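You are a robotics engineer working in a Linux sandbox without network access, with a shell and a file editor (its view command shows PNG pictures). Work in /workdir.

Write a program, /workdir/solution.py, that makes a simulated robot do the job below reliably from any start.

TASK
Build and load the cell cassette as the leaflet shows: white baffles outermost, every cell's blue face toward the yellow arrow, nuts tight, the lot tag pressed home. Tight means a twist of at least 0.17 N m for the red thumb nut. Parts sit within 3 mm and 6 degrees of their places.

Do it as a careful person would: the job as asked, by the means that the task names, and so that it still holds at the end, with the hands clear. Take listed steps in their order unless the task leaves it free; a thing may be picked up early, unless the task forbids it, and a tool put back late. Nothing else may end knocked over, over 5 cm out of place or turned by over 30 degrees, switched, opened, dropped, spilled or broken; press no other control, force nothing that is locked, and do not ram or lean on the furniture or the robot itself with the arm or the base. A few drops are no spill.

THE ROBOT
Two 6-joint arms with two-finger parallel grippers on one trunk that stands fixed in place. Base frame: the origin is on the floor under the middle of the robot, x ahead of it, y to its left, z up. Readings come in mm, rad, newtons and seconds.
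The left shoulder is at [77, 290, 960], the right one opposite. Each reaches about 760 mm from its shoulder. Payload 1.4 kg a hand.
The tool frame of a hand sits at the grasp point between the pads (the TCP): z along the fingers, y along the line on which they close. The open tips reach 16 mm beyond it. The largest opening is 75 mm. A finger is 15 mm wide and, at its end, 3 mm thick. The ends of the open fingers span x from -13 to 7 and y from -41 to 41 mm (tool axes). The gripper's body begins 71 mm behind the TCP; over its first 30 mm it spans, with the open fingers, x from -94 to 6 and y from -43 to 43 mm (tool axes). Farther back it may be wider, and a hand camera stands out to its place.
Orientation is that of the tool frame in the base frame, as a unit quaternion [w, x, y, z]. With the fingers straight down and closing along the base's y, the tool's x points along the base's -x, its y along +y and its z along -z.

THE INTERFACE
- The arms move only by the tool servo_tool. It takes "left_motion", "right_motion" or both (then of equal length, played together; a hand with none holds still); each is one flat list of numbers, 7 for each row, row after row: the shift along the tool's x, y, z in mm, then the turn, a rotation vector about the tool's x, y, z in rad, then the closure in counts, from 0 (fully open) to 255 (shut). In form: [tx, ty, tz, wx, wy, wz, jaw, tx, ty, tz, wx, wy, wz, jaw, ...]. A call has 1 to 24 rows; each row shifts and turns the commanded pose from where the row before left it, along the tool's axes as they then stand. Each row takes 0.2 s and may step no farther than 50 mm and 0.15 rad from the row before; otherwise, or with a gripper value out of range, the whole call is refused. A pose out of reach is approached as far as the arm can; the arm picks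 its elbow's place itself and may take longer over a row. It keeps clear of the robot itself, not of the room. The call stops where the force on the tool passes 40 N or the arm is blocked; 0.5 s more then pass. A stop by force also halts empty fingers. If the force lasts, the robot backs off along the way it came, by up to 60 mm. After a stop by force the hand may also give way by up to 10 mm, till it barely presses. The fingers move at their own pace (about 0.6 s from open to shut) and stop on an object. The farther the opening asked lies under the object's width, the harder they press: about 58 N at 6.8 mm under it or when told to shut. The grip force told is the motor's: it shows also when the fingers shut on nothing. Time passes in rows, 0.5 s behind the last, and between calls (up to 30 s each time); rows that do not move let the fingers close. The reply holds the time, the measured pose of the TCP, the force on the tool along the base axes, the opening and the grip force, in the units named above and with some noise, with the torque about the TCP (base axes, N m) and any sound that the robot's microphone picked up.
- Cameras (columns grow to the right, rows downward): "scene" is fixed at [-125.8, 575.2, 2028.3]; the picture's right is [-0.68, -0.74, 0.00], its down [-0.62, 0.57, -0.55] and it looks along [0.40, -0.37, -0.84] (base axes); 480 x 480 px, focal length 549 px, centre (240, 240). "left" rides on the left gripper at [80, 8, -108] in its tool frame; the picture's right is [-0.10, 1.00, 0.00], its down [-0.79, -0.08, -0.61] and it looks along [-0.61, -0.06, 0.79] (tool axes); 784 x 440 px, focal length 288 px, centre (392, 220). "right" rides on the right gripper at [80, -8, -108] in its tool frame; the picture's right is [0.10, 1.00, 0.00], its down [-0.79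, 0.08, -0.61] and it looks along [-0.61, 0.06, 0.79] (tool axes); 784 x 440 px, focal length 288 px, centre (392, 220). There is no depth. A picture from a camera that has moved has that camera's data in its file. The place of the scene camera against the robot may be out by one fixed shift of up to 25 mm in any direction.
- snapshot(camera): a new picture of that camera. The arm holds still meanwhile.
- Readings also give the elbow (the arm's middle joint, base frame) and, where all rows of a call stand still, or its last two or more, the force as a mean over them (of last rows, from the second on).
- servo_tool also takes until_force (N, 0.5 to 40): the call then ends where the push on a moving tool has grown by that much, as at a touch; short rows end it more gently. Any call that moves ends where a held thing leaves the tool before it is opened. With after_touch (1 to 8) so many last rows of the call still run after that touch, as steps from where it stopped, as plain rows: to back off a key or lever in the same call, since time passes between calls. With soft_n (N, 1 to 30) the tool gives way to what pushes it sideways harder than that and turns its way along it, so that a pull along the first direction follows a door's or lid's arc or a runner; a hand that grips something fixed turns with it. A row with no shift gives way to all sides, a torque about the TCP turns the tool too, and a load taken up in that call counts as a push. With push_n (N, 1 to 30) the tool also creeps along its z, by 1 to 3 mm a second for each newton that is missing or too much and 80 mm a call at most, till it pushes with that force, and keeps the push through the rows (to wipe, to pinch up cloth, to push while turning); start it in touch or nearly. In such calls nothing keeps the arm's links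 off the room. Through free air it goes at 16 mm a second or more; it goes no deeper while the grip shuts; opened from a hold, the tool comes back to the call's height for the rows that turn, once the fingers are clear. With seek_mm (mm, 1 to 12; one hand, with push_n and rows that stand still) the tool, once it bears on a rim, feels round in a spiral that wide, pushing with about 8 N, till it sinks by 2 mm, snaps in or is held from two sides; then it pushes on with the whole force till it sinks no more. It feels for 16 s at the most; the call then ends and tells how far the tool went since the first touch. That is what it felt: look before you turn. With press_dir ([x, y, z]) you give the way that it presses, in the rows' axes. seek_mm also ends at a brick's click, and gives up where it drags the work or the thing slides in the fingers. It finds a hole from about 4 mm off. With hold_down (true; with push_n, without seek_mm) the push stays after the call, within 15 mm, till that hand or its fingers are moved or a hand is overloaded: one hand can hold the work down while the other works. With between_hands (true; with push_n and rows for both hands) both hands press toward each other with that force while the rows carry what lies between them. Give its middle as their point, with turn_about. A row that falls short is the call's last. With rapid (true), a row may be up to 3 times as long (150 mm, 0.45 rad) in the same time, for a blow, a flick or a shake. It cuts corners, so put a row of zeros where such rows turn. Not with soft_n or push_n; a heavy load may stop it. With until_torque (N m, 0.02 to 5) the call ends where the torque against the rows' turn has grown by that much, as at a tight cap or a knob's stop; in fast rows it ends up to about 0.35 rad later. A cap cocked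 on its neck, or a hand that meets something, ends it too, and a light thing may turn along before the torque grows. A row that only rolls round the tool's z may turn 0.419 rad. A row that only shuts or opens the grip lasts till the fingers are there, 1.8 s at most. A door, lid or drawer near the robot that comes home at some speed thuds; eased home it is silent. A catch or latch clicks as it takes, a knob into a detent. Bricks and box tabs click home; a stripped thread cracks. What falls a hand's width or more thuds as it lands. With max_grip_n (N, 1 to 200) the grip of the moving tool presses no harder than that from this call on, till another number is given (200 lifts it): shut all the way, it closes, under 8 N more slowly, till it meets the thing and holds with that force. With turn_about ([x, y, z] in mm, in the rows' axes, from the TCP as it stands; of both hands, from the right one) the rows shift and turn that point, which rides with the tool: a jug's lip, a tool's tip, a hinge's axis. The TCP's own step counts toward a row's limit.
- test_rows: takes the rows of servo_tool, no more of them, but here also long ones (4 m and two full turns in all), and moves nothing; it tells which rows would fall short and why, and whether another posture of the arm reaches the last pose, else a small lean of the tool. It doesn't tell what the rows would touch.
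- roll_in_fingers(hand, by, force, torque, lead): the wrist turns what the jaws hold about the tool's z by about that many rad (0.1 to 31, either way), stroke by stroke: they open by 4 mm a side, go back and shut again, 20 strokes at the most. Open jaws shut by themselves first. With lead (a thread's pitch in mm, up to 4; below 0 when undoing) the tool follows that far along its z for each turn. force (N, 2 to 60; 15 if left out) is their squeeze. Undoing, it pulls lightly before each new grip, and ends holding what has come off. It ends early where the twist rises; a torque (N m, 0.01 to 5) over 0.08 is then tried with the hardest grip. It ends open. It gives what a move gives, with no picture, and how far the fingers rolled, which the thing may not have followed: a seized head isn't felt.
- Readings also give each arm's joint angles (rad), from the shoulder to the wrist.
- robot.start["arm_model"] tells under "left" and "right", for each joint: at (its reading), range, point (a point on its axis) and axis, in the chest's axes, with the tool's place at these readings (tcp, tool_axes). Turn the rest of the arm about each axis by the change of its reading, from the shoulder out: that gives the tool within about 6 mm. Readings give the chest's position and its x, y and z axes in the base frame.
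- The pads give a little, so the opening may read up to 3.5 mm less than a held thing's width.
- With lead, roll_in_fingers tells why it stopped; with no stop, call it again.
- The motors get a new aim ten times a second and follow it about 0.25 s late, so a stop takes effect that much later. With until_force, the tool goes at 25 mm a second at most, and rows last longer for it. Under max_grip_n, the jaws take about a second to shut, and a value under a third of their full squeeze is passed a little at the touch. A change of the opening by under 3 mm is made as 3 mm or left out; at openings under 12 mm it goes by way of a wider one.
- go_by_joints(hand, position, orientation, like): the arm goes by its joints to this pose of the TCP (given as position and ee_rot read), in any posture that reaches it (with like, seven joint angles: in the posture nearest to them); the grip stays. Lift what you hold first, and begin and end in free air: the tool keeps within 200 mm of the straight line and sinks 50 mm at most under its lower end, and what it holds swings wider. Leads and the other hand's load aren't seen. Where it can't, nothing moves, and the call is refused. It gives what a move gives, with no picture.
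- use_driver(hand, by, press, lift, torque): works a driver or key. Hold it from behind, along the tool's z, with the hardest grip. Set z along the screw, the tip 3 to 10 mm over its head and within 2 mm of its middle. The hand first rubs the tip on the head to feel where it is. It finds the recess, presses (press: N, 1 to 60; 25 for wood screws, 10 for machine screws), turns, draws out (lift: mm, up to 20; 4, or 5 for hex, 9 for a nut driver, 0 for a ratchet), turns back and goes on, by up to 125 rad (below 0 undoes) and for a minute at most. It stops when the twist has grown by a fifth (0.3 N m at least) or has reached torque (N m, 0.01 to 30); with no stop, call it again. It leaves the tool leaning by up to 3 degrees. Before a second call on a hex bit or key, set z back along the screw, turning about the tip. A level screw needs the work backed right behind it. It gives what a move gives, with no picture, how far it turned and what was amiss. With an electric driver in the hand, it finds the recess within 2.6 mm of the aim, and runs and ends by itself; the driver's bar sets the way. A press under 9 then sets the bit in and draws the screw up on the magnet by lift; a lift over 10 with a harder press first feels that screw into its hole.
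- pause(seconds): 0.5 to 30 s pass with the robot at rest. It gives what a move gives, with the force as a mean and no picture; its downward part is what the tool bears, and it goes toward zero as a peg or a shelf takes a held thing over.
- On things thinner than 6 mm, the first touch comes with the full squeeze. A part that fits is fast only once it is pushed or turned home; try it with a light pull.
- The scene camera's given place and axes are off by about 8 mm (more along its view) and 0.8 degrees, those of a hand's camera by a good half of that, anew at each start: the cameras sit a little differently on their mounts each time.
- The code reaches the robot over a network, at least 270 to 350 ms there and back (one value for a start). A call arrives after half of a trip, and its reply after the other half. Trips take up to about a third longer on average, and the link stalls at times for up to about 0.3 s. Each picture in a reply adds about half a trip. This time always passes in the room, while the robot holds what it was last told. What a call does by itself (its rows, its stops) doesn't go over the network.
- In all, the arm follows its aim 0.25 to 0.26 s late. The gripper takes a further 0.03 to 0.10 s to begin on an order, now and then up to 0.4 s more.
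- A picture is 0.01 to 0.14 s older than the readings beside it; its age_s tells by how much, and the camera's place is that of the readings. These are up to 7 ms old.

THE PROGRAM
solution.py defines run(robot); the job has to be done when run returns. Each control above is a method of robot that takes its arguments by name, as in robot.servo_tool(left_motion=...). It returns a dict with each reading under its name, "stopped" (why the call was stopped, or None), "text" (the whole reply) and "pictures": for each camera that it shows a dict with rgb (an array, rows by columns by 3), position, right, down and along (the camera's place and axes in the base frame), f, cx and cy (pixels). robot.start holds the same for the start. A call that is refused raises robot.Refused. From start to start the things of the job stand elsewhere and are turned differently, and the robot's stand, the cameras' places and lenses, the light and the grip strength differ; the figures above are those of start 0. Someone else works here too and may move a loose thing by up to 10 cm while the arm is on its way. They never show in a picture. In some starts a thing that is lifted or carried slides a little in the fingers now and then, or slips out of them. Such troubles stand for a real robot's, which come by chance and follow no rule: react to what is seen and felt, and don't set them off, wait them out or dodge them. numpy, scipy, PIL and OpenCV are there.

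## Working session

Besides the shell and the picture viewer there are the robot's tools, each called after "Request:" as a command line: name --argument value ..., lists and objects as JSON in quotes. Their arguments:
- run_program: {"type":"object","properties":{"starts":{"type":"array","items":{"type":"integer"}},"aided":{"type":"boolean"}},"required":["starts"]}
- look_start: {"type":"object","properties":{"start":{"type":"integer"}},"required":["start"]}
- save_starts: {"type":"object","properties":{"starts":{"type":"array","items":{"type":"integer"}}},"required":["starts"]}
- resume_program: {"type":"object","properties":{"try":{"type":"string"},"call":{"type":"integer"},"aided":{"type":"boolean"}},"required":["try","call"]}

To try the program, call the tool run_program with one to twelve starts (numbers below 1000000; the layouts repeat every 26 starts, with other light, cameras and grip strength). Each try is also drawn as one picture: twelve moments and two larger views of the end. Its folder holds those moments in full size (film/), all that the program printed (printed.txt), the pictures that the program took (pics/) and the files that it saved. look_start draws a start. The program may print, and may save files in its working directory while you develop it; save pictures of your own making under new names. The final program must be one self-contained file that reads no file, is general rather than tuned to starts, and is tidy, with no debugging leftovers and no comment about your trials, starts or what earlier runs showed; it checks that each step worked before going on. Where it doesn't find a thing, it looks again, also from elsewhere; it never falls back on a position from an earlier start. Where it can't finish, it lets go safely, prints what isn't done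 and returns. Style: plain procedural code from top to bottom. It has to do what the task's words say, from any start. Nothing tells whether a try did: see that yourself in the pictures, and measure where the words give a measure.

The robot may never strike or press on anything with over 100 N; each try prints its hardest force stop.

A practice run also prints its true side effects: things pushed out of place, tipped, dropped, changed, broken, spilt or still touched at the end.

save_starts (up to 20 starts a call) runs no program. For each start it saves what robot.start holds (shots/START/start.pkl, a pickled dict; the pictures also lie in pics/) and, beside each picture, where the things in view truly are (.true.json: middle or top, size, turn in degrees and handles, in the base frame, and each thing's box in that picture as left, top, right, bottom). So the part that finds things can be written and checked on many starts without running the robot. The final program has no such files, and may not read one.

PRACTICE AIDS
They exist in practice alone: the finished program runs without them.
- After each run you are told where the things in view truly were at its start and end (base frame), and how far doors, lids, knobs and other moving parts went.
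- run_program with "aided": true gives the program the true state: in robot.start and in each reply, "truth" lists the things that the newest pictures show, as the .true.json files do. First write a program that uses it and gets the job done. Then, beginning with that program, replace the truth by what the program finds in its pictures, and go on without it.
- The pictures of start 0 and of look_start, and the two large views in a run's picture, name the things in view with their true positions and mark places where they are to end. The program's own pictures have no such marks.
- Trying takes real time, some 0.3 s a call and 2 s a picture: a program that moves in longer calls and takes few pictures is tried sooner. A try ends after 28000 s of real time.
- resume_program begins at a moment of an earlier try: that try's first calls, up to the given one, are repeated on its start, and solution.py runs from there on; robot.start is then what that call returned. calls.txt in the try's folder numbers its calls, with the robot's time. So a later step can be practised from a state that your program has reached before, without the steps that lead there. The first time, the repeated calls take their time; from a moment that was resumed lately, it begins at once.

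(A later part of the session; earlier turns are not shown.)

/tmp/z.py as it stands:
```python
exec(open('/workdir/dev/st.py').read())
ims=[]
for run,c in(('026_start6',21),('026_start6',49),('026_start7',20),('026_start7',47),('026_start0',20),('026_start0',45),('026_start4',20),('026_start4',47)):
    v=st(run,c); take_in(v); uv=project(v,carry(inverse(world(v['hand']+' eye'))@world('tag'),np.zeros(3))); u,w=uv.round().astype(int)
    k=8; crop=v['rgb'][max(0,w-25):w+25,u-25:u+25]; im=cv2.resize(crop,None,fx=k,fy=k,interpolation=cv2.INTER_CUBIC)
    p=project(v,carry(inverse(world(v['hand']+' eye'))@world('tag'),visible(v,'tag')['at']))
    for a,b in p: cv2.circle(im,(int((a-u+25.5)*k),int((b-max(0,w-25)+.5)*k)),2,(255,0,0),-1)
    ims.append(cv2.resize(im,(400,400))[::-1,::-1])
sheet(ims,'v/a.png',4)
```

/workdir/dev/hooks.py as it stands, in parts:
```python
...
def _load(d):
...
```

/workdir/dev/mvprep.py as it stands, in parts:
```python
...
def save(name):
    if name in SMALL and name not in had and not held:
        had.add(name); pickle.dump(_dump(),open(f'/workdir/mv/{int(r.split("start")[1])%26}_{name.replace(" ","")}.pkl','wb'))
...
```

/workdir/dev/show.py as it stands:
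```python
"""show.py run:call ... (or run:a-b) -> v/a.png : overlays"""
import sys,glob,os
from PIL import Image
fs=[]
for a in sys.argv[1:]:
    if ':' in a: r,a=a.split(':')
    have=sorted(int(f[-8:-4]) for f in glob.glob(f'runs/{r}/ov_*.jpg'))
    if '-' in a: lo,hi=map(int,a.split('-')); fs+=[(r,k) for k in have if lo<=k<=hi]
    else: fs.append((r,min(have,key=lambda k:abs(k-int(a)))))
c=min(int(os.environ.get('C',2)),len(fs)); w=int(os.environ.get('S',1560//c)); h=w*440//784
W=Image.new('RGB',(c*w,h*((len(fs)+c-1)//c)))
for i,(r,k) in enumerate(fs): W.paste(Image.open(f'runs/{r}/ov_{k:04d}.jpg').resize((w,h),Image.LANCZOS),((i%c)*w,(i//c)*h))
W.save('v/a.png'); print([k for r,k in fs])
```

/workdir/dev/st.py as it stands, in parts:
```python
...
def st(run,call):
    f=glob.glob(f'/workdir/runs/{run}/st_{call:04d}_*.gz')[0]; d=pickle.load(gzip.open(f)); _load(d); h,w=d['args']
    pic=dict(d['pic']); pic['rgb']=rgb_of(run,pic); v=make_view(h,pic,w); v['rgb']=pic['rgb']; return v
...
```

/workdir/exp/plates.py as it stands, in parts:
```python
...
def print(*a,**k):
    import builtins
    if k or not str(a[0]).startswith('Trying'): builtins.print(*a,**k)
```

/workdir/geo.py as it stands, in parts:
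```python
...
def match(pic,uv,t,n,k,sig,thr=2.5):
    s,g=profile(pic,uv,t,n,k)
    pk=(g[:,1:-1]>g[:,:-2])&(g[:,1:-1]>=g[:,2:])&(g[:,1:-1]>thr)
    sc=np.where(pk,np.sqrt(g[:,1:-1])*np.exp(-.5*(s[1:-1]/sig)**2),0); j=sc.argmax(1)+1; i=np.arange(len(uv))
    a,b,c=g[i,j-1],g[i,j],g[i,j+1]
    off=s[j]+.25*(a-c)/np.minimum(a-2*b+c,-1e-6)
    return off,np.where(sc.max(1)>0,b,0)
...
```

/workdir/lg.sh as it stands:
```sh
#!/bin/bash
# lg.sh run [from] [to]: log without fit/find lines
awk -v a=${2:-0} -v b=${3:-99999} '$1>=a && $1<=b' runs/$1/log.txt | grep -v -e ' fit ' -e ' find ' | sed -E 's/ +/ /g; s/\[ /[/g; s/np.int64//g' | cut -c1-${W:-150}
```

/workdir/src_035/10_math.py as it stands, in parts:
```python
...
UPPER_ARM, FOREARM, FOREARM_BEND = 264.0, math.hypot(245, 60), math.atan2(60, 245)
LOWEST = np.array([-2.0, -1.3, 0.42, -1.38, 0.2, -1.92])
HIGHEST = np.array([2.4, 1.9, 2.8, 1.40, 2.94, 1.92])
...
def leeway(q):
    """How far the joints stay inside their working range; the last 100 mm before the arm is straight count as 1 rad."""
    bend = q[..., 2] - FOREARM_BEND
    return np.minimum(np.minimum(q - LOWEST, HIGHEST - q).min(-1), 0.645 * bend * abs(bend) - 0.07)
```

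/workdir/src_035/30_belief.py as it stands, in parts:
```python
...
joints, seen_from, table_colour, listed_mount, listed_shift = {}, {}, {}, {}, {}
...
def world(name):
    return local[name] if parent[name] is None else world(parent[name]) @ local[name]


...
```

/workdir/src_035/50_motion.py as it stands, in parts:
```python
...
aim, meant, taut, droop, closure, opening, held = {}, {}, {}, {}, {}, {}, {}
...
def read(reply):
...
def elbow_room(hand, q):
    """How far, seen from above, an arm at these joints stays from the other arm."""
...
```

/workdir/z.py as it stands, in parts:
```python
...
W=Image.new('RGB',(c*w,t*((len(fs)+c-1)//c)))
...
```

```bash
cd /workdir; cat src/50_motion.py
```

```text
# ---------------------------------------------------------------- moving the arms

PLAY = np.array([5.5, 13, 6, 6, 8, 6]) / 1000
DROOP_LIMIT = np.array([30, 50, 80, 60, 40, 40]) / 1000
STIFFNESS = np.array([80, 80, 80, 10, 10, 10]) * 1000.0
aim, meant, taut, droop, closure, opening, held = {}, {}, {}, {}, {}, {}, {}
heard = []


def read_pose(reply, hand):
    w, x, y, z = reply[hand + "_ee_rot"]
    return frame(Rotation.from_quat([x, y, z, w]).as_matrix(), reply[hand + "_position"])


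def read(reply):
    state["reply"] = reply
    heard.extend(line for line in reply["text"].splitlines() if line.startswith("heard"))
    for hand in HANDS:
        set_joints(hand, backward(hand, read_pose(reply, hand)))
        opening[hand] = reply[hand + "_grip_width"]
        set_opening(hand, opening[hand])


def lose_aim(hand):
    """Takes the commanded pose to be where the hand is, as after a stop."""
    aim[hand], meant[hand] = forward(hand, joints[hand]), joints[hand]
    taut[hand], droop[hand] = np.zeros(6), np.zeros(6)


def stride(a, b):
    """The length of a step between two poses, a turn counting as an arc of 300 mm radius."""
    step = untwist(inverse(a) @ b)
    return max(norm(step[:3]), 300 * norm(step[3:]))


def between(a, b, count):
    """Poses on the straight way from a to b, ending with b."""
    step = untwist(inverse(a) @ b)
    return [a @ twist(step * (k + 1) / count) for k in range(count)]


def send(robot, hand, poses, **options):
    """Plays commanded poses. Raises LookupError if the hand meets something or loses what it holds."""
    rows = []
    for goal in poses:
        for pose in between(aim[hand], goal, int(stride(aim[hand], goal) / 44) + 1):
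            rows += untwist(inverse(aim[hand]) @ pose).tolist() + [closure[hand]]
            aim[hand] = pose
    for first in range(0, len(rows), 24 * 7):
        read(robot.servo_tool(**{hand + "_motion": rows[first:first + 24 * 7]}, **options))
        short = "out of reach" in state["reply"]["text"] and stride(aim[hand], forward(hand, joints[hand])) > 25
        if short or state["reply"]["stopped"]:
            lose_aim(hand)
            raise LookupError(state["reply"]["stopped"] or "out of reach")


def rest(robot, hand):
    send(robot, hand, [aim[hand]])


def densified(way, step=0.03):
    pieces = [np.linspace(a, b, int(abs(b - a).max() / step) + 2)[1:] for a, b in zip(way, way[1:])]
    return np.concatenate([way[:1]] + pieces)


def led(hand, q):
    """The pose to command for these joints: each is led by its friction play, the way it moves."""
    moves = (q - meant[hand]) * taut[hand] > 0
    moves |= abs(q - meant[hand]) > 0.002
    taut[hand], meant[hand] = np.where(moves, np.sign(q - meant[hand]), taut[hand]), np.where(moves, q, meant[hand])
    return forward(hand, meant[hand] + taut[hand] * PLAY + droop[hand])


def joints_in_reach(hand, tool):
    """The joints for one or many poses of the TCP. Raises LookupError if the arm cannot take them all."""
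    q = joints_for(hand, np.array(tool))
    if leeway(q).min() < min(-0.06, leeway(meant[hand]) - 0.01):
        raise LookupError("out of reach")
    return q


def follow(robot, hand, path, pace=26.0):
    """Moves a hand along a joint path, easing in and out, at most pace mm a row."""
    way = densified(np.array([meant[hand], *path]))
    tools = [forward(hand, q) for q in way]
    steps = [stride(a, b) for a, b in zip(tools, tools[1:])]
    length = np.cumsum(np.r_[0, np.maximum(steps, 200 * abs(np.diff(way, axis=0)).max(1)) + 1e-9])
    progress = np.cumsum([0.4] + [1] * math.ceil(length[-1] / pace) + [0.4])
    rows = [np.interp(progress / progress[-1] * length[-1], length, column) for column in way.T]
    send(robot, hand, [led(hand, q) for q in np.transpose(rows)])


def straight(hand, start, end):
    """The joint path that takes the TCP along a straight line between two true poses."""
    return list(joints_in_reach(hand, between(start, end, int(stride(start, end) / 10) + 1)))


def slide(robot, hand, pose, pace=10.0):
    follow(robot, hand, straight(hand, true_tool(hand, meant[hand]) @ local[hand], pose), pace)


def learn_droop(hand, share=1.0):
    """What the joints miss in free air is made up for in the next move. Returns what is too large for that."""
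    miss = untwist(inverse(forward(hand, joints[hand])) @ forward(hand, meant[hand]))
    miss[3:] -= miss[3:].clip(-0.002, 0.002) / 2
    wanted = droop[hand] + share * (backward(hand, forward(hand, joints[hand]) @ twist(miss)) - joints[hand])
    droop[hand] = wanted.clip(-DROOP_LIMIT, DROOP_LIMIT)
    return wanted - droop[hand]


def arrive(robot, hand, pose, within=0.5, tries=4):
    """Comes to a pose from a short run-up above it, so that friction acts on each joint as before.

    This is repeated until the readings say that the TCP is there.
    """
    end = joints_in_reach(hand, pose)
    run_up = end - joints_for(hand, shift(z=8) @ pose)
    run_up = np.where(run_up < 0, -1, 1) * abs(run_up).clip(0.012, 0.04)
    for _ in range(tries):
        back = [led(hand, q) for q in np.linspace(meant[hand], end - run_up, 3)[1:]]
        send(robot, hand, back + [led(hand, end - run_up * k) for k in (1, 0.7, 0.4, 0.15, 0, 0)])
        learn_droop(hand, 0.6)
        miss = untwist(inverse(world(hand)) @ pose)
        note("arrive", hand, miss * (1, 1, 1, 1e3, 1e3, 1e3))
        if norm(miss[:3]) < within and norm(miss[3:]) < within / 150 + 0.003:
            return


def wind_up(hand, force, torque):
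    """By how much the soft joints must be led for the TCP to exert this force and torque (N mm)."""
    tool = true_tool(hand, joints[hand])
    slopes = [untwist(inverse(tool) @ true_tool(hand, joints[hand] + e)) / 1e-4 for e in np.eye(6) * 1e-4]
    return slopes @ (np.array([force, torque]) @ tool[:3, :3]).ravel() / STIFFNESS


def bear(robot, hand, force=(0, 0, 0), torque=(0, 0, 0)):
    """Lets the hand exert a force and torque where it stands; with neither, it goes slack.

    If much of the force is missing afterwards, the robot has let go of the command.
    """
    lead = wind_up(hand, force, torque)
    share = 0.36 / max(0.36, abs(lead).max())
    follow(robot, hand, [joints[hand] + share * lead], 10)
    rest(robot, hand)
    if norm(state["reply"][hand + "_ft_force"]) < share * norm(force) - 13:
        lose_aim(hand)
        raise LookupError("the arm gave way")


def counts(width):
    return float(np.clip(255 * (1 - width / 75), 0, 255))


def set_jaws(robot, hand, width, **options):
    closure[hand] = counts(width)
    send(robot, hand, [aim[hand]] * 2, **options)


# ---------------------------------------------------------------- keeping clear

CHEST = np.array([[(-200, -490, 775), (175, 490, 865)], [(-20, 225, 850), (140, 375, 1060)],
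                  [(-20, -375, 850), (140, -225, 1060)]], float)


def obstacle(pose, boxes):
    return inverse(pose), boxes, boxes.min((0, 1)) - 25, boxes.max((0, 1)) + 25


def obstacles(hand, ignored=()):
    """All that a hand must not run into: the things, the robot's chest and the leaflet."""
    room = [obstacle(world(name), shape[name]["boxes"]) for name in shape
            if hand not in lineage(name) and name not in ignored]
    return room + state["leaflet"] + [obstacle(np.eye(4), CHEST)]


def hand_points(hand, width, parts):
    """Points on these parts of a hand at this opening, in the tool's frame."""
    set_opening(hand, width)
    points = [carry(inverse(world(hand)) @ world(name), shape[name]["skin"]) for name in parts]
    set_opening(hand, opening[hand])
    return np.concatenate(points)


def gap(points, room):
    """The least distance of the points from the table and the obstacles, up to 25 mm."""
    least = min(25.0, points[:, 2].min() - TABLE)
    mean = (points.min(0) + points.max(0)) / 2
    radius = norm(points.max(0) - mean)
    for back, boxes, low, high in room:
        centre = carry(back, mean)
        if norm(centre - centre.clip(low, high)) < radius:
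            near = carry(back, points)
            near = near[((near > low) & (near < high)).all(1), None]
            if len(near):
                least = min(least, norm(near - near.clip(boxes[:, 0], boxes[:, 1])).min())
    return least


def level_ways(hand, start, end):
    """Joint paths that go straight up, level across and straight down, the lowest first."""
    first, last = (true_tool(hand, q) @ local[hand] for q in (start, end))
    for z in max(first[2, 3], last[2, 3]) + np.arange(0, 91, 15):
        a, b = (shift(z=z - pose[2, 3]) @ pose for pose in (first, last))
        turning = np.linspace(*joints_for(hand, np.array([a, b])), 12)
        over_things = [frame((true_tool(hand, q) @ local[hand])[:3, :3], at)
                       for q, at in zip(turning, np.linspace(a[:3, 3], b[:3, 3], 12))]
        way = joints_for(hand, np.array(between(first, a, 4) + over_things + between(b, last, 4)))
        if leeway(way).min() > min(0.02, leeway(start), leeway(end)) - 0.02:
            yield list(way)


def arched_ways(start, end):
    for rise, fold in ((0.08, 0), (0.16, 0), (0.1, 0.4), (0.27, 0), (0.22, 0.4), (0.4, 0.2), (0.3, 0.8)):
        arch = np.array([0, -rise - fold * 0.55, fold, rise - fold * 0.45, 0, 0])
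        yield [(q + arch).clip(np.minimum(LOWEST, q), np.maximum(HIGHEST, q)) for q in (start, end)] + [end]


def route(hand, end):
    """The first of some joint paths that keeps clear of the room, else the clearest. A part is carried low."""
    start, room = joints[hand], obstacles(hand)
    points = hand_points(hand, opening[hand], family(hand))
    ends = [true_tool(hand, q) for q in (start, end)]
    gaps = [gap(carry(pose, points), room) for pose in ends]
    best = -np.inf, None
    for way in itertools.chain([[end]], level_ways(hand, start, end) if hand in held else (), arched_ways(start, end)):
        spare = 0.0
        for q in densified(np.array([start] + way), 0.05):
            pose = true_tool(hand, q)
            needed = min([18.0] + [g - 2 + 0.2 * norm(pose[:3, 3] - e[:3, 3]) for g, e in zip(gaps, ends)])
            spare = min(spare, gap(carry(pose, points), room) - needed)
            if spare <= best[0]:
                break
        if spare > best[0]:
            best = spare, way
        if spare == 0:
            break
    note("route", hand, len(best[1]), best[0], max(true_tool(hand, q)[2, 3] for q in densified(np.array([start] + best[1])))) if best[0] < 0 or hand in held else 0
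    return best[1]


def elbow_room(hand, q):
    """How far, seen from above, an arm at these joints stays from the other arm."""
    lines = []
    for arm, at in ((hand, q), (OTHER[hand], joints[OTHER[hand]])):
        wrist, *ends = carry(forward(arm, at), [(-44, 0, -166), (0, 0, 0), (70, 0, -110)])[:, :2]
        lines.append(np.r_[np.linspace((60, 300 * SIDE[arm]), wrist, 10), ends])
    return norm(lines[0][:, None] - lines[1]).min()


def mirrored(hand, x, y, z, azimuth, lean):
    return tool_at(x, y * SIDE[hand], z, azimuth * SIDE[hand] * DEG, lean * DEG)


def park(robot, hand):
    """Takes a hand out to its own side, unless it is there."""
    pose = mirrored(hand, 330, 460, 970, 0, 5)
    if stride(world(hand), pose) > 60:
        follow(robot, hand, route(hand, joints_for(hand, pose)))


def needs_room(hand, end):
    """Whether the other arm is in the way of a move to these joints."""
    return min(elbow_room(hand, q) for q in np.linspace(joints[hand], end, 8)) < 170


def travel(robot, hand, pose):
    """Takes a hand to a pose in free air; an empty other hand makes way. A large miss there is put down to the aim."""
    end = joints_in_reach(hand, pose)
    if needs_room(hand, end) and OTHER[hand] not in held:
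        park(robot, OTHER[hand])
    follow(robot, hand, route(hand, end))
    aim[hand] = forward(hand, backward(hand, aim[hand]) - learn_droop(hand))
```

```bash
cd /workdir; export OMP_NUM_THREADS=1; C=4 S=390 python z.py 150 tag 035_start121:57 58 62 64 253 256 263 275 293 301 313 530 2>&1 | tail -1
```

```text
[56, 58, 62, 64, 254, 254, 263, 275, 292, 300, 312, 527]
```

View /workdir/v/a.png

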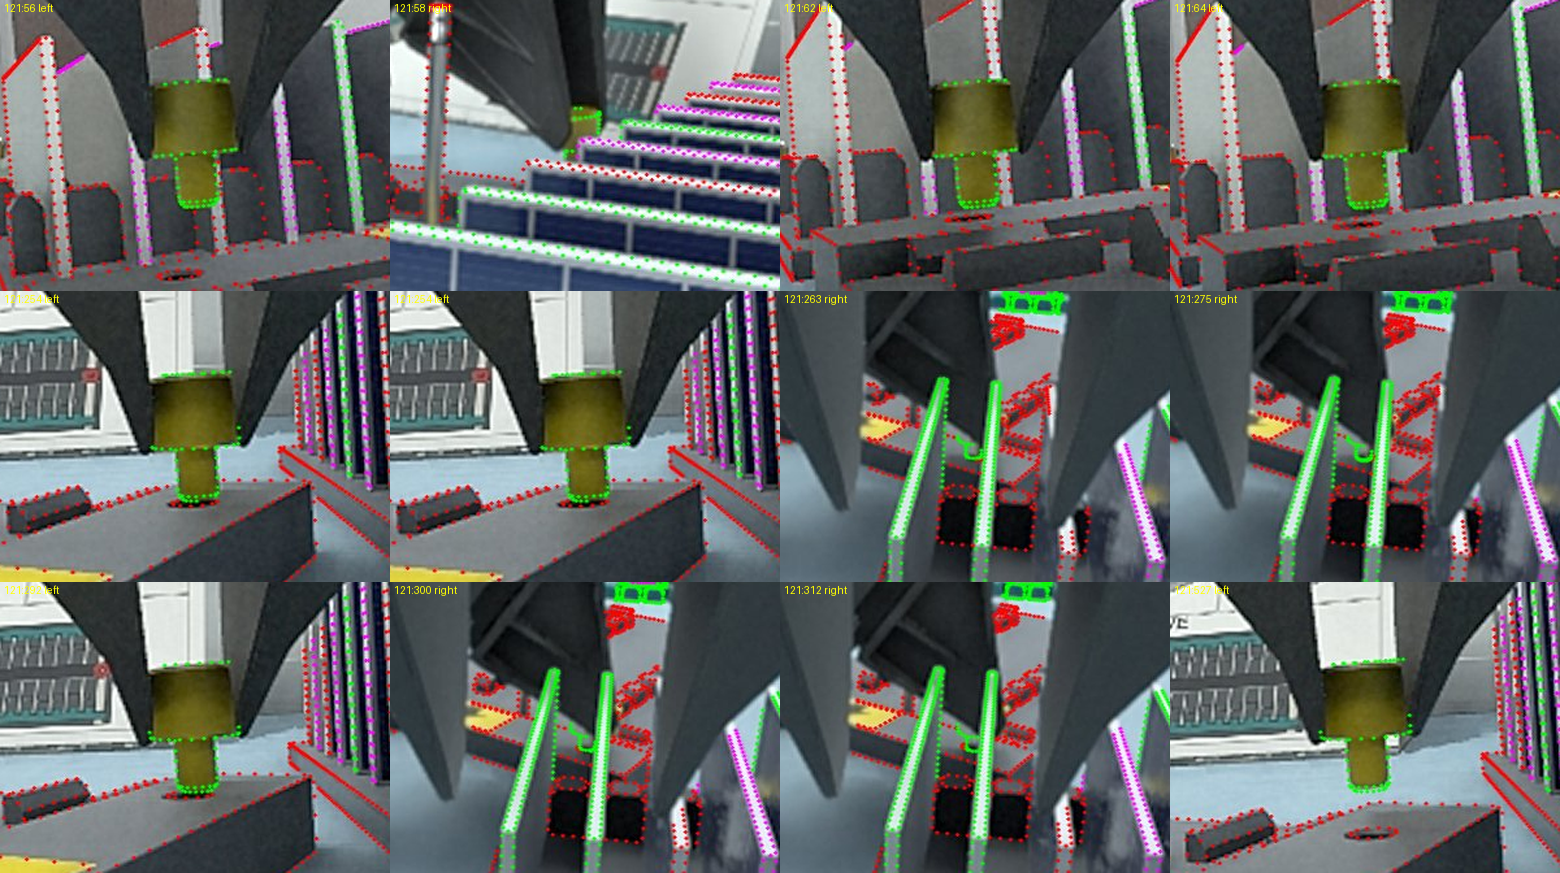

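```bash
cd /workdir; export OMP_NUM_THREADS=1; cat dev/st.py | head -20; C=2 S=780 python dev/show.py 035_start121:58 64 104 263; W=170 ./lg.sh 035_start121 92 106 | grep -v "tooth" | head -30
```

```text
import glob,pickle,gzip,sys,time,os,json
_src=''.join(open(f).read() for f in sorted(glob.glob('/workdir/src/*.py')))
exec(compile(_src,'src','exec'))
_h=open('/workdir/dev/hooks.py').read()
exec(_h[_h.index('_EXTRA'):_h.index('def checkpoint')]); exec(open('/workdir/dev/lib.py').read().split('\n',2)[2])
def cp(run,label):
    _load(pickle.load(open(sorted(glob.glob(f'/workdir/runs/{run}/cp_*_{label}.pkl'))[-1],'rb')))
    state.setdefault('rack',world('rack'))
    if 'table' not in state:
        c=np.concatenate([footprint(n,world(n)) for n in THINGS]); state['table']=c.min(0),c.max(0)
_J={}
def rgb_of(run,pic):
    if run not in _J: _J[run]=[(f,json.load(open(f))) for f in sorted(glob.glob(f'/workdir/runs/{run}/pics/*t.json'))]
    f=min(_J[run],key=lambda fj:norm(np.array(fj[1]['position'])-pic['position'])+100*norm(np.array(fj[1]['along'])-pic['along']))[0]
    return cv2.imread(f[:-4]+'png')[...,::-1].copy()
def st(run,call):
    f=glob.glob(f'/workdir/runs/{run}/st_{call:04d}_*.gz')[0]; d=pickle.load(gzip.open(f)); _load(d); h,w=d['args']
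    pic=dict(d['pic']); pic['rgb']=rgb_of(run,pic); v=make_view(h,pic,w); v['rgb']=pic['rgb']; return v
def where(n):
    m=level(n,world(n)); return (*m[:2,3].round().astype(int).tolist(),round(heading(m)/DEG))
[58, 64, 102, 263]
93 230.3 in hand [0.12 -0.04 -0.06 0.08 0.1 -0.04]
93 230.3 route left 3 0.0 874.37
98 244.8 side view tag 351.52
99 249.8 arrive left [-5.4 -0.25 1.88 4.23 14.26 10.22]
100 252.3 arrive left [-2.18 2.63 -3.17 -8.67 -1.01 8.07]
101 254.7 arrive left [-1.28 2.44 -0.31 -3.81 -4.88 11.94]
102 254.7 hover tag [-2.39 -4.43 12.46]
103 258.7 arrive left [-2.59 1.88 -2.18 -4.48 2.87 4.79]
104 261.1 arrive left [-7.87 17.12 1.22 -45.02 17.95 64.55]
105 261.1 TEXT servo_tool stopped in row 3 (left hand): the arm was blocked; the commanded pose is now the measured one
105 262.4 TROUBLE stopped in row 3 (left hand): the arm was blocked; the commanded pose is now the measured one
106 263.9 CHECKPOINT tag wall 521 cpu 64
106 263.9 HANDOVER tag left False
106 263.9 route left 3 0.0 875.39
```

View /workdir/v/a.png

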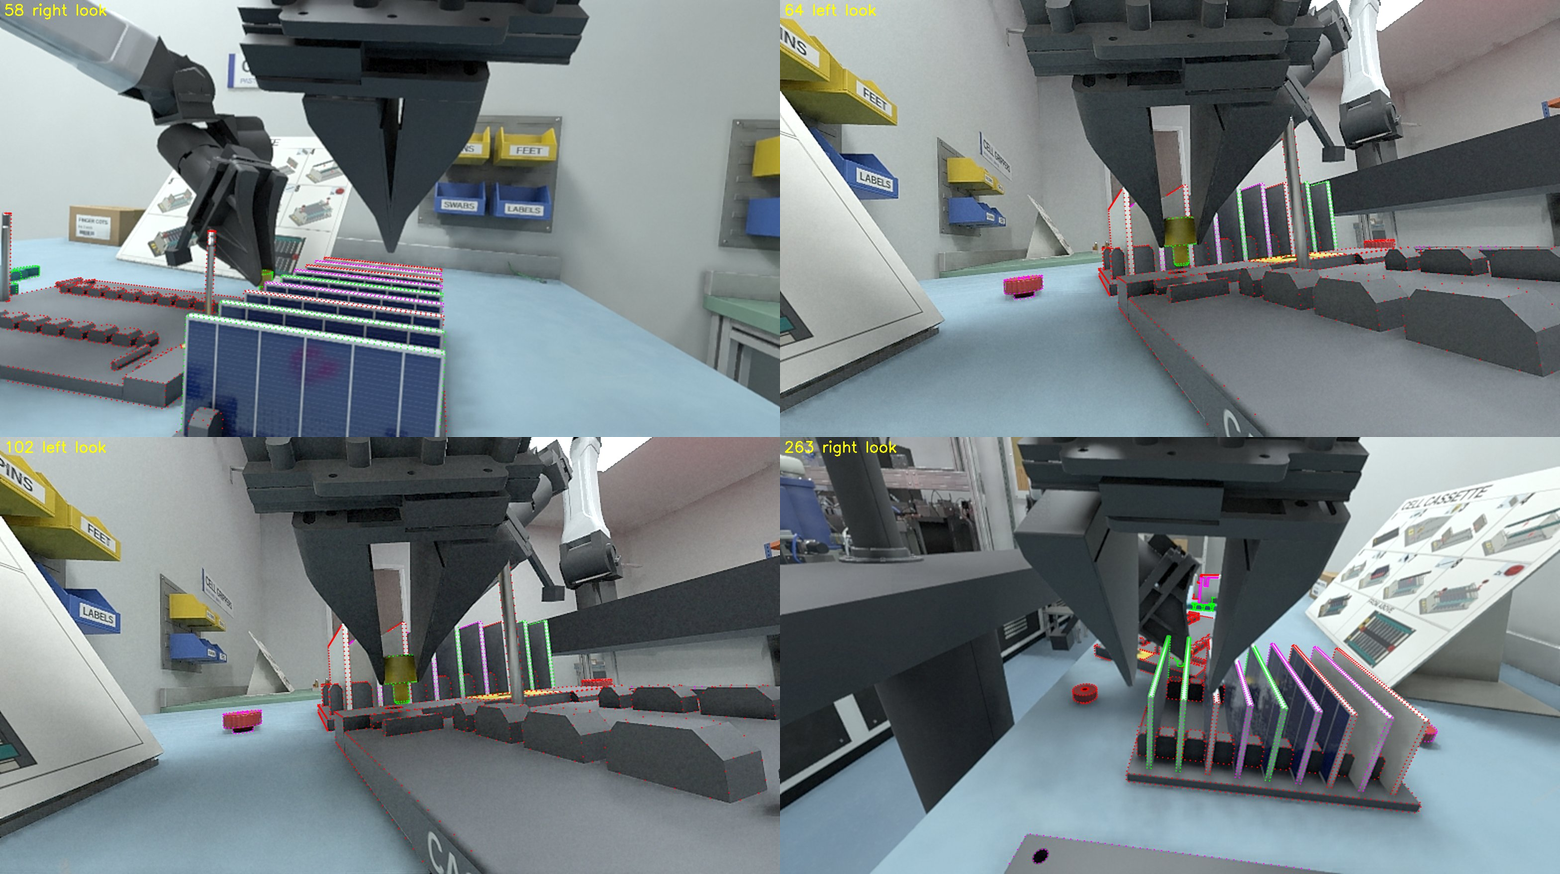

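```bash
cd /workdir; export OMP_NUM_THREADS=1; sed -n 1,143p src/10_math.py | grep -n -A42 "LOWEST" | head -90; cat > /tmp/j.py <<'EOF'
exec(open('/workdir/dev/st.py').read())
np.set_printoptions(precision=2,suppress=True,linewidth=160)
for r,cs,h in (('035_start121',(56,62,64,97,102,254),'left'),):
  for c in cs:
    try: v=st(r,c)
    except Exception as e: print(c,'-'); continue
    print(c,joints[h],leeway(joints[h]),world(h)[:3,3],world(h)[:3,2],droop[h], 'elbow room',elbow_room(h,joints[h]))
EOF
python /tmp/j.py
```

```text
107:LOWEST = np.array([-2.0, -1.3, 0.42, -1.38, 0.2, -1.92])
108-HIGHEST = np.array([2.4, 1.9, 2.8, 1.40, 2.94, 1.92])
109-
110-
111-def forward(hand, q):
112-    """The pose of the TCP as the robot reckons it from the six joints."""
113-    s = SIDE[hand]
114-    return (shift(60, 300 * s, 960) @ turn(Z, -s * q[0]) @ shift(20) @ turn(Y, q[1]) @ shift(z=UPPER_ARM)
115-            @ turn(Y, q[2] - math.pi / 2) @ shift(245, 0, 60) @ turn(Y, q[3] - math.pi / 2) @ shift(z=-74)
116-            @ turn(X, s * (q[4] - math.pi / 2)) @ turn(Z, s * q[5]) @ DOWN @ shift(44, 0, 166.3))
117-
118-
119-def backward(hand, tool):
120-    """The joints for one or many poses of the TCP. Beyond reach the elbow comes out below its straight angle."""
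121-    s = SIDE[hand]
122-    tx, tz = np.moveaxis(tool[..., :3, 0], -1, 0), np.moveaxis(tool[..., :3, 2], -1, 0)
123-    wx, wy, wz = np.moveaxis(tool[..., :3, :] @ (-44, 0, -166.3, 1) - (60, 300 * s, 960), -1, 0)
124-    azimuth = np.arctan2(wy, wx)
125-    ca, sa = np.cos(azimuth), np.sin(azimuth)
126-    side = np.arcsin(np.clip(ca * tz[1] - sa * tz[0], -1, 1))
127-    pitch = np.arctan2(ca * tz[0] + sa * tz[1], -tz[2])
128-    cp, sp = np.cos(pitch), np.sin(pitch)
129-    out, up = np.hypot(wx, wy) - 74 * sp - 20, wz + 74 * cp
130-    cosine = (out ** 2 + up ** 2 - UPPER_ARM ** 2 - FOREARM ** 2) / (2 * UPPER_ARM * FOREARM)
131-    bend = np.arccos(np.clip(cosine, -1, 1))
132-    shoulder = np.arctan2(out, up) - np.arctan2(FOREARM * np.sin(bend), UPPER_ARM + FOREARM * np.cos(bend))
133-    elbow = bend + FOREARM_BEND - np.sqrt(2 * np.maximum(0, cosine - 1))
134-    level = np.array([-cp * ca, -cp * sa, -sp])
135-    roll = np.arctan2((tx * np.cross(tz, level, axis=0)).sum(0), (tx * level).sum(0))
136-    return np.stack([-s * azimuth, shoulder, elbow, math.pi - pitch - shoulder - elbow,
137-                     math.pi / 2 + s * side, -s * roll], -1)
138-
139-
140-def leeway(q):
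141-    """How far the joints stay inside their working range; the last 100 mm before the arm is straight count as 1 rad."""
142-    bend = q[..., 2] - FOREARM_BEND
143:    return np.minimum(np.minimum(q - LOWEST, HIGHEST - q).min(-1), 0.645 * bend * abs(bend) - 0.07)
56 [ 0.45  1.27  0.7   0.77  0.64 -1.17] 0.0689929280388856 [544.03 -46.39 794.56] [-0.19 -0.81 -0.55] [-0.    0.01 -0.02  0.01 -0.01 -0.  ] elbow room 446.54338332252956
62 [ 0.44  1.35  0.6   0.79  0.63 -1.16] 0.013332980760005136 [546.29 -47.82 781.61] [-0.2  -0.81 -0.55] [-0.   -0.01 -0.   -0.    0.    0.01] elbow room 220.9440616222418
64 [ 0.45  1.37  0.55  0.82  0.62 -1.16] -0.009360827458620935 [546.52 -48.79 783.03] [-0.2  -0.82 -0.54] [-0.   -0.   -0.01  0.01  0.    0.01] elbow room 221.1859127561417
97 [ 0.45  1.33  0.59  0.82  0.67 -1.17] 0.009070141518401492 [550.57 -46.22 789.53] [-0.18 -0.8  -0.58] [-0.01  0.01  0.03 -0.02 -0.03  0.01] elbow room 226.32196481644718
102 [ 0.44  1.37  0.54  0.83  0.62 -1.16] -0.010741596214527256 [545.33 -47.31 781.8 ] [-0.2  -0.82 -0.54] [-0.    0.02 -0.01  0.01 -0.02  0.01] elbow room 222.62263732789444
254 [1.06 0.75 1.78 0.02 2.39 0.96] 0.5506295270233208 [393.45 -64.46 779.54] [ 0.79  0.05 -0.61] [-0.    0.   -0.    0.03 -0.02  0.01] elbow room 204.461014504334
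```

```bash
cd /workdir; W=170 ./lg.sh 035_start123 447 475 | grep -v "tooth" | head -50
```

```text
447 1017.2 DRAGGED base [-1.73 -5.37 0.02 0.01 -0. 2.93] [0.73 -2.5 -1.49 -0.08 -0.62 1.04]
447 1017.2 CHECKPOINT baffle 2 wall 1725 cpu 204
447 1017.2 TRANSFER baffle 2 right [-88. 0. 10.] [0.21 -0.74 -0.64]
452 1034.0 arrive right [-2.23 -1.45 0.74 -1.19 0.18 0.02]
453 1036.5 arrive right [-1.54 -0.04 0.45 -1.13 0.29 -0.01]
455 1041.0 at grasp baffle 2 [-0.74 0.43 -0.43 -0.17 0.18 0.3 ] [0.6, -0.7, -0.3]
456 1042.4 shut 2.6
458 1044.5 in hand [0.08 0.04 -0.11 0.04 -0.19 0.06]
458 1044.5 route right 3 0.0 1020.9
464 1066.5 side view baffle 2 271.57
465 1070.5 arrive right [-1.28 -1.89 0.56 5.56 -3.67 0.55]
466 1073.0 arrive right [5.12 0.9 4.37 -7.97 1.03 14.8 ]
467 1075.5 arrive right [-3.02 1.16 -0.82 1.11 1.45 -6.49]
468 1075.5 POOR HOLD baffle 2
468 1075.5 hover baffle 2 [-0.01 4.49 58.79 1.18 4.48 58.51]
469 1080.3 arrive right [-3.74 -0.16 0.43 -0.1 -1.21 -10.85]
470 1082.8 arrive right [6.06 -0.39 3.01 -6.73 -1.47 15.5 ]
471 1085.2 arrive right [-1.09 0.37 -1.67 5.96 2.61 -1.08]
472 1085.2 POOR HOLD baffle 2
472 1085.2 hover baffle 2 [5.79 0.66 58.81 5.08 0.65 58.5 ]
472 1085.2 TROUBLE out of reach
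473 1089.6 CHECKPOINT baffle 2 wall 1825 cpu 214
473 1089.6 HANDOVER baffle 2 right None
474 1095.9 route right 3 0.0 960.34
```

```bash
cd /workdir; export OMP_NUM_THREADS=1; cat > dev/margins.py <<'EOF'
exec(open('/workdir/dev/st.py').read())
import re
np.set_printoptions(precision=2,suppress=True,linewidth=160)
rows=[]
for d in sorted(sum([glob.glob(f'runs/{a}_*') for a in sys.argv[1:]],[])):
    L=open(d+'/log.txt').read().splitlines(); cur=None
    have={int(os.path.basename(f)[3:7]):f for f in glob.glob(d+'/st_*.gz')}
    for l in L:
        p=l.split()
        if len(p)<3 or not p[0].isdigit(): continue
        if p[2]=='TRANSFER':
            m=re.match(r'\d+ \S+ TRANSFER (.*) (left|right) ',l); cur=dict(run=d[5:],name=m[1],hand=m[2],first=None,hov=0,jig=0,tr='',lee=None,poor=0); rows.append(cur)
        elif cur and p[2]=='hover':
            cur['hov']+=1
            if cur['lee'] is None and int(p[0]) in have:
                _load(pickle.load(gzip.open(have[int(p[0])]))); q=joints[cur['hand']]; cur['lee']=float(leeway(q)); cur['q']=q; cur['first']=int(p[0])
                cur['lim']=int(np.argmin(np.r_[np.minimum(q-LOWEST,HIGHEST-q),0.645*(q[2]-FOREARM_BEND)**2-0.07]))
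        elif cur and p[2]=='jiggled': cur['jig']+=1
        elif cur and p[2]=='POOR': cur['poor']+=1
        elif cur and p[2]=='TROUBLE': cur['tr']=' '.join(p[3:])[:50]; cur=None
        elif cur and p[2] in('IN','CHECKPOINT'): cur=None
rows=[r for r in rows if r['lee'] is not None]; pickle.dump(rows,open('/tmp/margins.pkl','wb'))
for lo,hi in ((-1,0.03),(0.03,0.06),(0.06,0.1),(0.1,0.15),(0.15,0.25),(0.25,9)):
    for reach in (1,0):
        s=[r for r in rows if lo<=r['lee']<hi and (r['lim']==6)==reach]
        if s: print(lo,hi,'reach' if reach else 'joint',len(s),'hovers %.1f jig %.2f trouble %d'%(np.mean([r['hov'] for r in s]),np.mean([r['jig'] for r in s]),sum(bool(r['tr']) for r in s)))
for r in sorted(rows,key=lambda r:r['lee']):
    if r['lee']<0.06 or r['tr'] or r['hov']>4: print(r['run'],r['first'],r['name'],r['hand'],'%.3f'%r['lee'],r['lim'],r['q'],r['hov'],r['jig'],r['poor'],r['tr'])
EOF
python dev/margins.py 034 035
```

```text
-1 0.03 reach 6 hovers 1.3 jig 0.17 trouble 5
-1 0.03 joint 1 hovers 1.0 jig 0.00 trouble 0
0.03 0.06 reach 2 hovers 3.5 jig 2.50 trouble 0
0.03 0.06 joint 1 hovers 3.0 jig 2.00 trouble 0
0.06 0.1 joint 6 hovers 1.8 jig 0.67 trouble 0
0.1 0.15 reach 11 hovers 1.8 jig 0.64 trouble 0
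0.1 0.15 joint 2 hovers 1.5 jig 0.00 trouble 0
0.15 0.25 reach 46 hovers 1.3 jig 0.65 trouble 0
0.15 0.25 joint 13 hovers 1.5 jig 0.08 trouble 0
0.25 9 reach 119 hovers 1.4 jig 0.17 trouble 1
0.25 9 joint 165 hovers 1.6 jig 0.21 trouble 0
035_start123 737 baffle 2 right -0.036 6 [ 0.2   1.2   0.47  1.33  0.71 -1.27] 1 0 2 out of reach
035_start123 704 baffle 2 right -0.017 6 [ 0.16  1.17  0.53  1.36  0.71 -1.32] 1 0 0 out of reach
035_start121 102 tag left -0.013 6 [ 0.44  1.38  0.54  0.84  0.62 -1.16] 1 0 0 stopped in row 3 (left hand): the arm was blocked;
035_start123 468 baffle 2 right 0.008 6 [ 0.17  1.15  0.59  1.27  0.74 -1.27] 2 0 2 out of reach
035_start121 62 tag left 0.011 6 [ 0.44  1.35  0.6   0.8   0.63 -1.17] 2 0 1 stopped in row 5 (left hand): the arm was blocked;
034_start115 747 bar left 0.014 3 [ 0.81  1.06  0.69  1.39  1.57 -0.89] 1 0 0 
034_start109 349 comb 2 left 0.027 6 [ 0.49  1.18  0.63  1.18  0.77 -1.37] 1 1 0 
035_start123 538 baffle 2 right 0.037 6 [ 0.18  1.11  0.65  1.23  0.74 -1.26] 5 3 8 
034_start115 351 comb 1 left 0.043 5 [0.44 0.9  1.07 1.13 1.54 1.88] 3 2 0 
034_start113 457 baffle 2 right 0.047 6 [0.9  1.13 0.67 0.79 2.23 0.67] 2 2 0 
034_start106 133 tag left 0.099 5 [0.6  1.27 0.87 0.76 0.84 1.82] 5 0 0 
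034_start108 284 tag left 0.409 5 [-0.27  0.72  2.16  0.4   0.82  1.51] 13 0 0 
034_start111 177 end plate 2 left 0.415 6 [0.78 0.73 1.11 0.92 1.97 0.8 ] 3 0 0 stopped in row 4 (left hand): the held thing left 
035_start121 248 tag left 0.525 4 [1.07 0.74 1.8  0.   2.42 0.95] 18 7 0 
034_start108 61 tag left 0.612 5 [ 0.5   0.86  1.71  0.75  2.26 -1.31] 6 0 0 
```

```bash
cd /workdir; W=170 ./lg.sh 035_start121 520 560 | grep -v -E "tooth|find " | head -24; grep -h jiggled runs/035_start121/log.txt | head -7; echo; for d in runs/03[345]_*; do echo "${d:9} $(grep -E ' (dipped|pushed|NO SIDE|side view tag|PRESSED|jiggled tag)' $d/log.txt | head -9 | sed -E 's/^[0-9]+ [0-9.]+ //; s/side view tag/sv/; s/\] \[.*//; s/ +/ /g; s/\([0-9, ]+\)//' | tr '\n' ';' | cut -c1-230)"; done | grep -E "pushed" 
```

```text
520 1095.0 side view tag 365.68
520 1095.0 pushed (15, 21, 26) [-0.73 -2.8 10.69]
524 1103.7 pull [1.19 1.15 7.63] [-0.2, -1.0, -1.6]
525 1105.2 route left 1 0.0 791.55
528 1112.0 arrive left [5.48 4.01 2.69 -6.54 10.65 10.23]
529 1114.5 arrive left [5.45 4.5 2.16 -6.88 15.21 10.33]
536 1123.7 SOUGHT tag False
541 1142.5 CHECKPOINT tag wall 1821 cpu 196
543 1150.1 SOUGHT tag False
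547 1164.5 SOUGHT tag False
551 1178.7 SOUGHT tag False
551 1178.7 CHECKPOINT tag wall 1855 cpu 203
555 1190.6 LOCATE tag [412.58 -68.13 757.16] [-0.01 0.28 -0.96] [0.09 0.09] [0.44 0.37]
558 1206.0 LOCATE tag [415.24 -66.65 766.14] [0.02 -0. 1. ] [0.11 0.12 0.07] [0.75 0.67 0.71]
265 610.7 jiggled tag [ 1.96 -0.47 11.84]
302 680.0 jiggled tag [ 4.79 -2.11 11.83]
340 752.4 jiggled tag [ 3.99 -0.4  11.39]
380 829.2 jiggled tag [ 3.72 -1.11 11.87]
436 936.7 jiggled tag [ 2.36  0.19 11.78]
474 1010.7 jiggled tag [ 2.98 -1.09 11.98]
510 1079.4 jiggled tag [ 2.22 -0.69 11.5 ]

start105 sv 343.85;dipped [ 0.58 -0.22 8.91;sv 344.14;pushed  [ 0.38 -0.25 5.22];sv 344.33;PRESSED True True [[-0.16 0.03 -0.12]];
start106 sv 355.95;dipped [1.49 1.86 9.77;sv 350.61;dipped [ 2.57 -0.66 8.22;sv 353.72;pushed  [ 2.82 -0.72 3.98];sv 379.41;PRESSED True True [[-0.08 -0.11 -0.85]];NO SIDE VIEW;
start107 sv 352.82;dipped [ 0.38 -0.7 8.4 ;sv 352.71;pushed  [ 0.26 -0.2 4.88];sv 352.98;PRESSED True True [[-0.06 -0.02 -0.39]];
start108 NO SIDE VIEW;dipped [-1.64 1.44 7.72;NO SIDE VIEW;pushed  [-2.08 1.58 7.66];sv 415.82;dipped [-0.64 0.99 7.11;NO SIDE VIEW;pushed  [-0.66 0.98 7.01];NO SIDE VIEW;
start110 sv 353.65;dipped [ 0.26 -0.59 8.88;sv 358.61;pushed  [-0.56 0.04 5.48];sv 358.89;PRESSED True True [[-0.13 0.02 -0.49]];
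start111 sv 416.82;dipped [0. 0.86 9.37;sv 423.5;pushed  [-0.75 -0.29 4.54];sv 359.09;PRESSED True True [[-0.49 0.09 0.38]];NO SIDE VIEW;
start113 sv 365.05;dipped [0.74 0.12 8.86;sv 372.9;pushed  [0.14 0.32 4.39];sv 374.49;PRESSED True True [[ 0.02 0.02 -0.33]];
start114 sv 356.53;dipped [-0.35 0. 9.41;sv 387.2;pushed  [1.02 0.35 4. ];sv 352.46;PRESSED True True [[-0.04 0.17 -0.69]];
start115 sv 346.48;dipped [ 0.95 -0.19 8.47;sv 349.07;pushed  [ 0.21 -0.12 5.15];sv 353.81;PRESSED True True [[-0.02 -0.23 -0.24]];
start117 sv 399.3;dipped [-0.21 -0.03 8.59;sv 413.21;pushed  [ 0.13 -0.15 5.02];sv 379.95;PRESSED True True [[-0.16 -0.23 -0.25]];
start118 sv 346.13;dipped [0.39 0.21 9.1 ;sv 352.18;pushed  [-0. 0.18 4.55];sv 353.87;PRESSED True True [[ 0.15 0.17 -0.44]];
start119 sv 337.81;dipped [-0.18 0.06 8.43;sv 345.33;pushed  [-0.32 0.1 4.18];sv 351.71;PRESSED True True [[-0.11 0.21 -0.07]];
start121 sv 346.08;sv 351.52;sv 343.75;dipped [ 0.08 -0.76 10.72;sv 367.1;pushed  [-0.95 -1.1 10.59];jiggled tag [ 1.96 -0.47 11.84];sv 364.36;pushed  [-1.42 -3.43 10.75];
start122 sv 354.35;dipped [-1.67 0.52 6. ;sv 357.71;pushed  [-2.16 2.39 0.93];sv 357.31;sv 353.75;dipped [-0.02 0.43 8.77;sv 357.16;pushed  [0.14 0.56 3.55];
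start123 sv 359.32;dipped [-0.99 0.72 8.34;sv 425.31;pushed  [-0.8 -0.71 3.37];sv 428.39;PRESSED True True [[-0.41 -0. -0.05]];
start124 sv 358.62;dipped [ 0.42 -0.29 8.82;sv 365.71;pushed  [-0.09 -0.16 5.46];sv 366.65;PRESSED True True [[-0.08 -0.13 -0.1 ]];
start125 sv 347.46;dipped [1.32 1.74 9.41;sv 348.93;dipped [1.01 0.19 8.72;sv 356.08;pushed  [-0.09 0.22 5.14];sv 358.47;PRESSED True True [[-0.03 0.04 -0.34]];
start126 sv 354.0;dipped [-0. -1.86 9.74;sv 349.18;dipped [0.68 0.28 8.88;sv 361.24;pushed  [-0.12 0.3 4.97];sv 358.9;PRESSED True True [[0.02 0.01 0.09]];
start127 sv 355.76;dipped [ 0.62 -0.33 8.73;sv 359.84;pushed  [ 0.95 -0.56 4.77];sv 359.79;PRESSED True True [[-0.17 -0.2 -0.29]];
```

```bash
cd /workdir; export OMP_NUM_THREADS=1; RAW=1 C=4 S=390 python z.py 60 tag 035_start121:247 254 261 263 | tail -1; cp v/a.png /tmp/r.png; C=4 S=390 python z.py 60 tag 035_start121:247 254 261 263 >/dev/null; python -c "
from PIL import Image
a,b=Image.open('/tmp/r.png'),Image.open('v/a.png'); W=Image.new('RGB',(a.width,a.height*2)); W.paste(a,(0,0)); W.paste(b,(0,a.height)); W.save('v/a.png')"; grep -E "^(24[4-8]|254|26[0-3]) " runs/035_start121/log.txt | grep -E "tag" | cut -c1-150
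```

```text
[248, 254, 261, 263]
244 564.8   fit tag 0 False 0.81 37.65
244 564.8   fit tag 1 False 0.81 37.64
244 564.8   fit tag 4 False 0.73 39.73
244 564.8 side view tag 343.75
248 574.2   fit tag 0 False 0.72 127.86
248 574.2   fit tag 1 False 0.77 128.24
248 574.2   fit tag 4 False 0.81 162.24
248 574.2 hover tag [-1.65  2.07 13.8 ]
254 585.5   fit tag 0 False 0.88 162.3
261 597.2   fit tag 0 False 0.85 132.85
261 597.2   fit tag 1 False 0.83 145.25
261 597.2   fit tag 4 False 0.84 134.11
263 601.5   fit tag 0 False 0.16 24.25
263 601.5 side view tag 367.1
```

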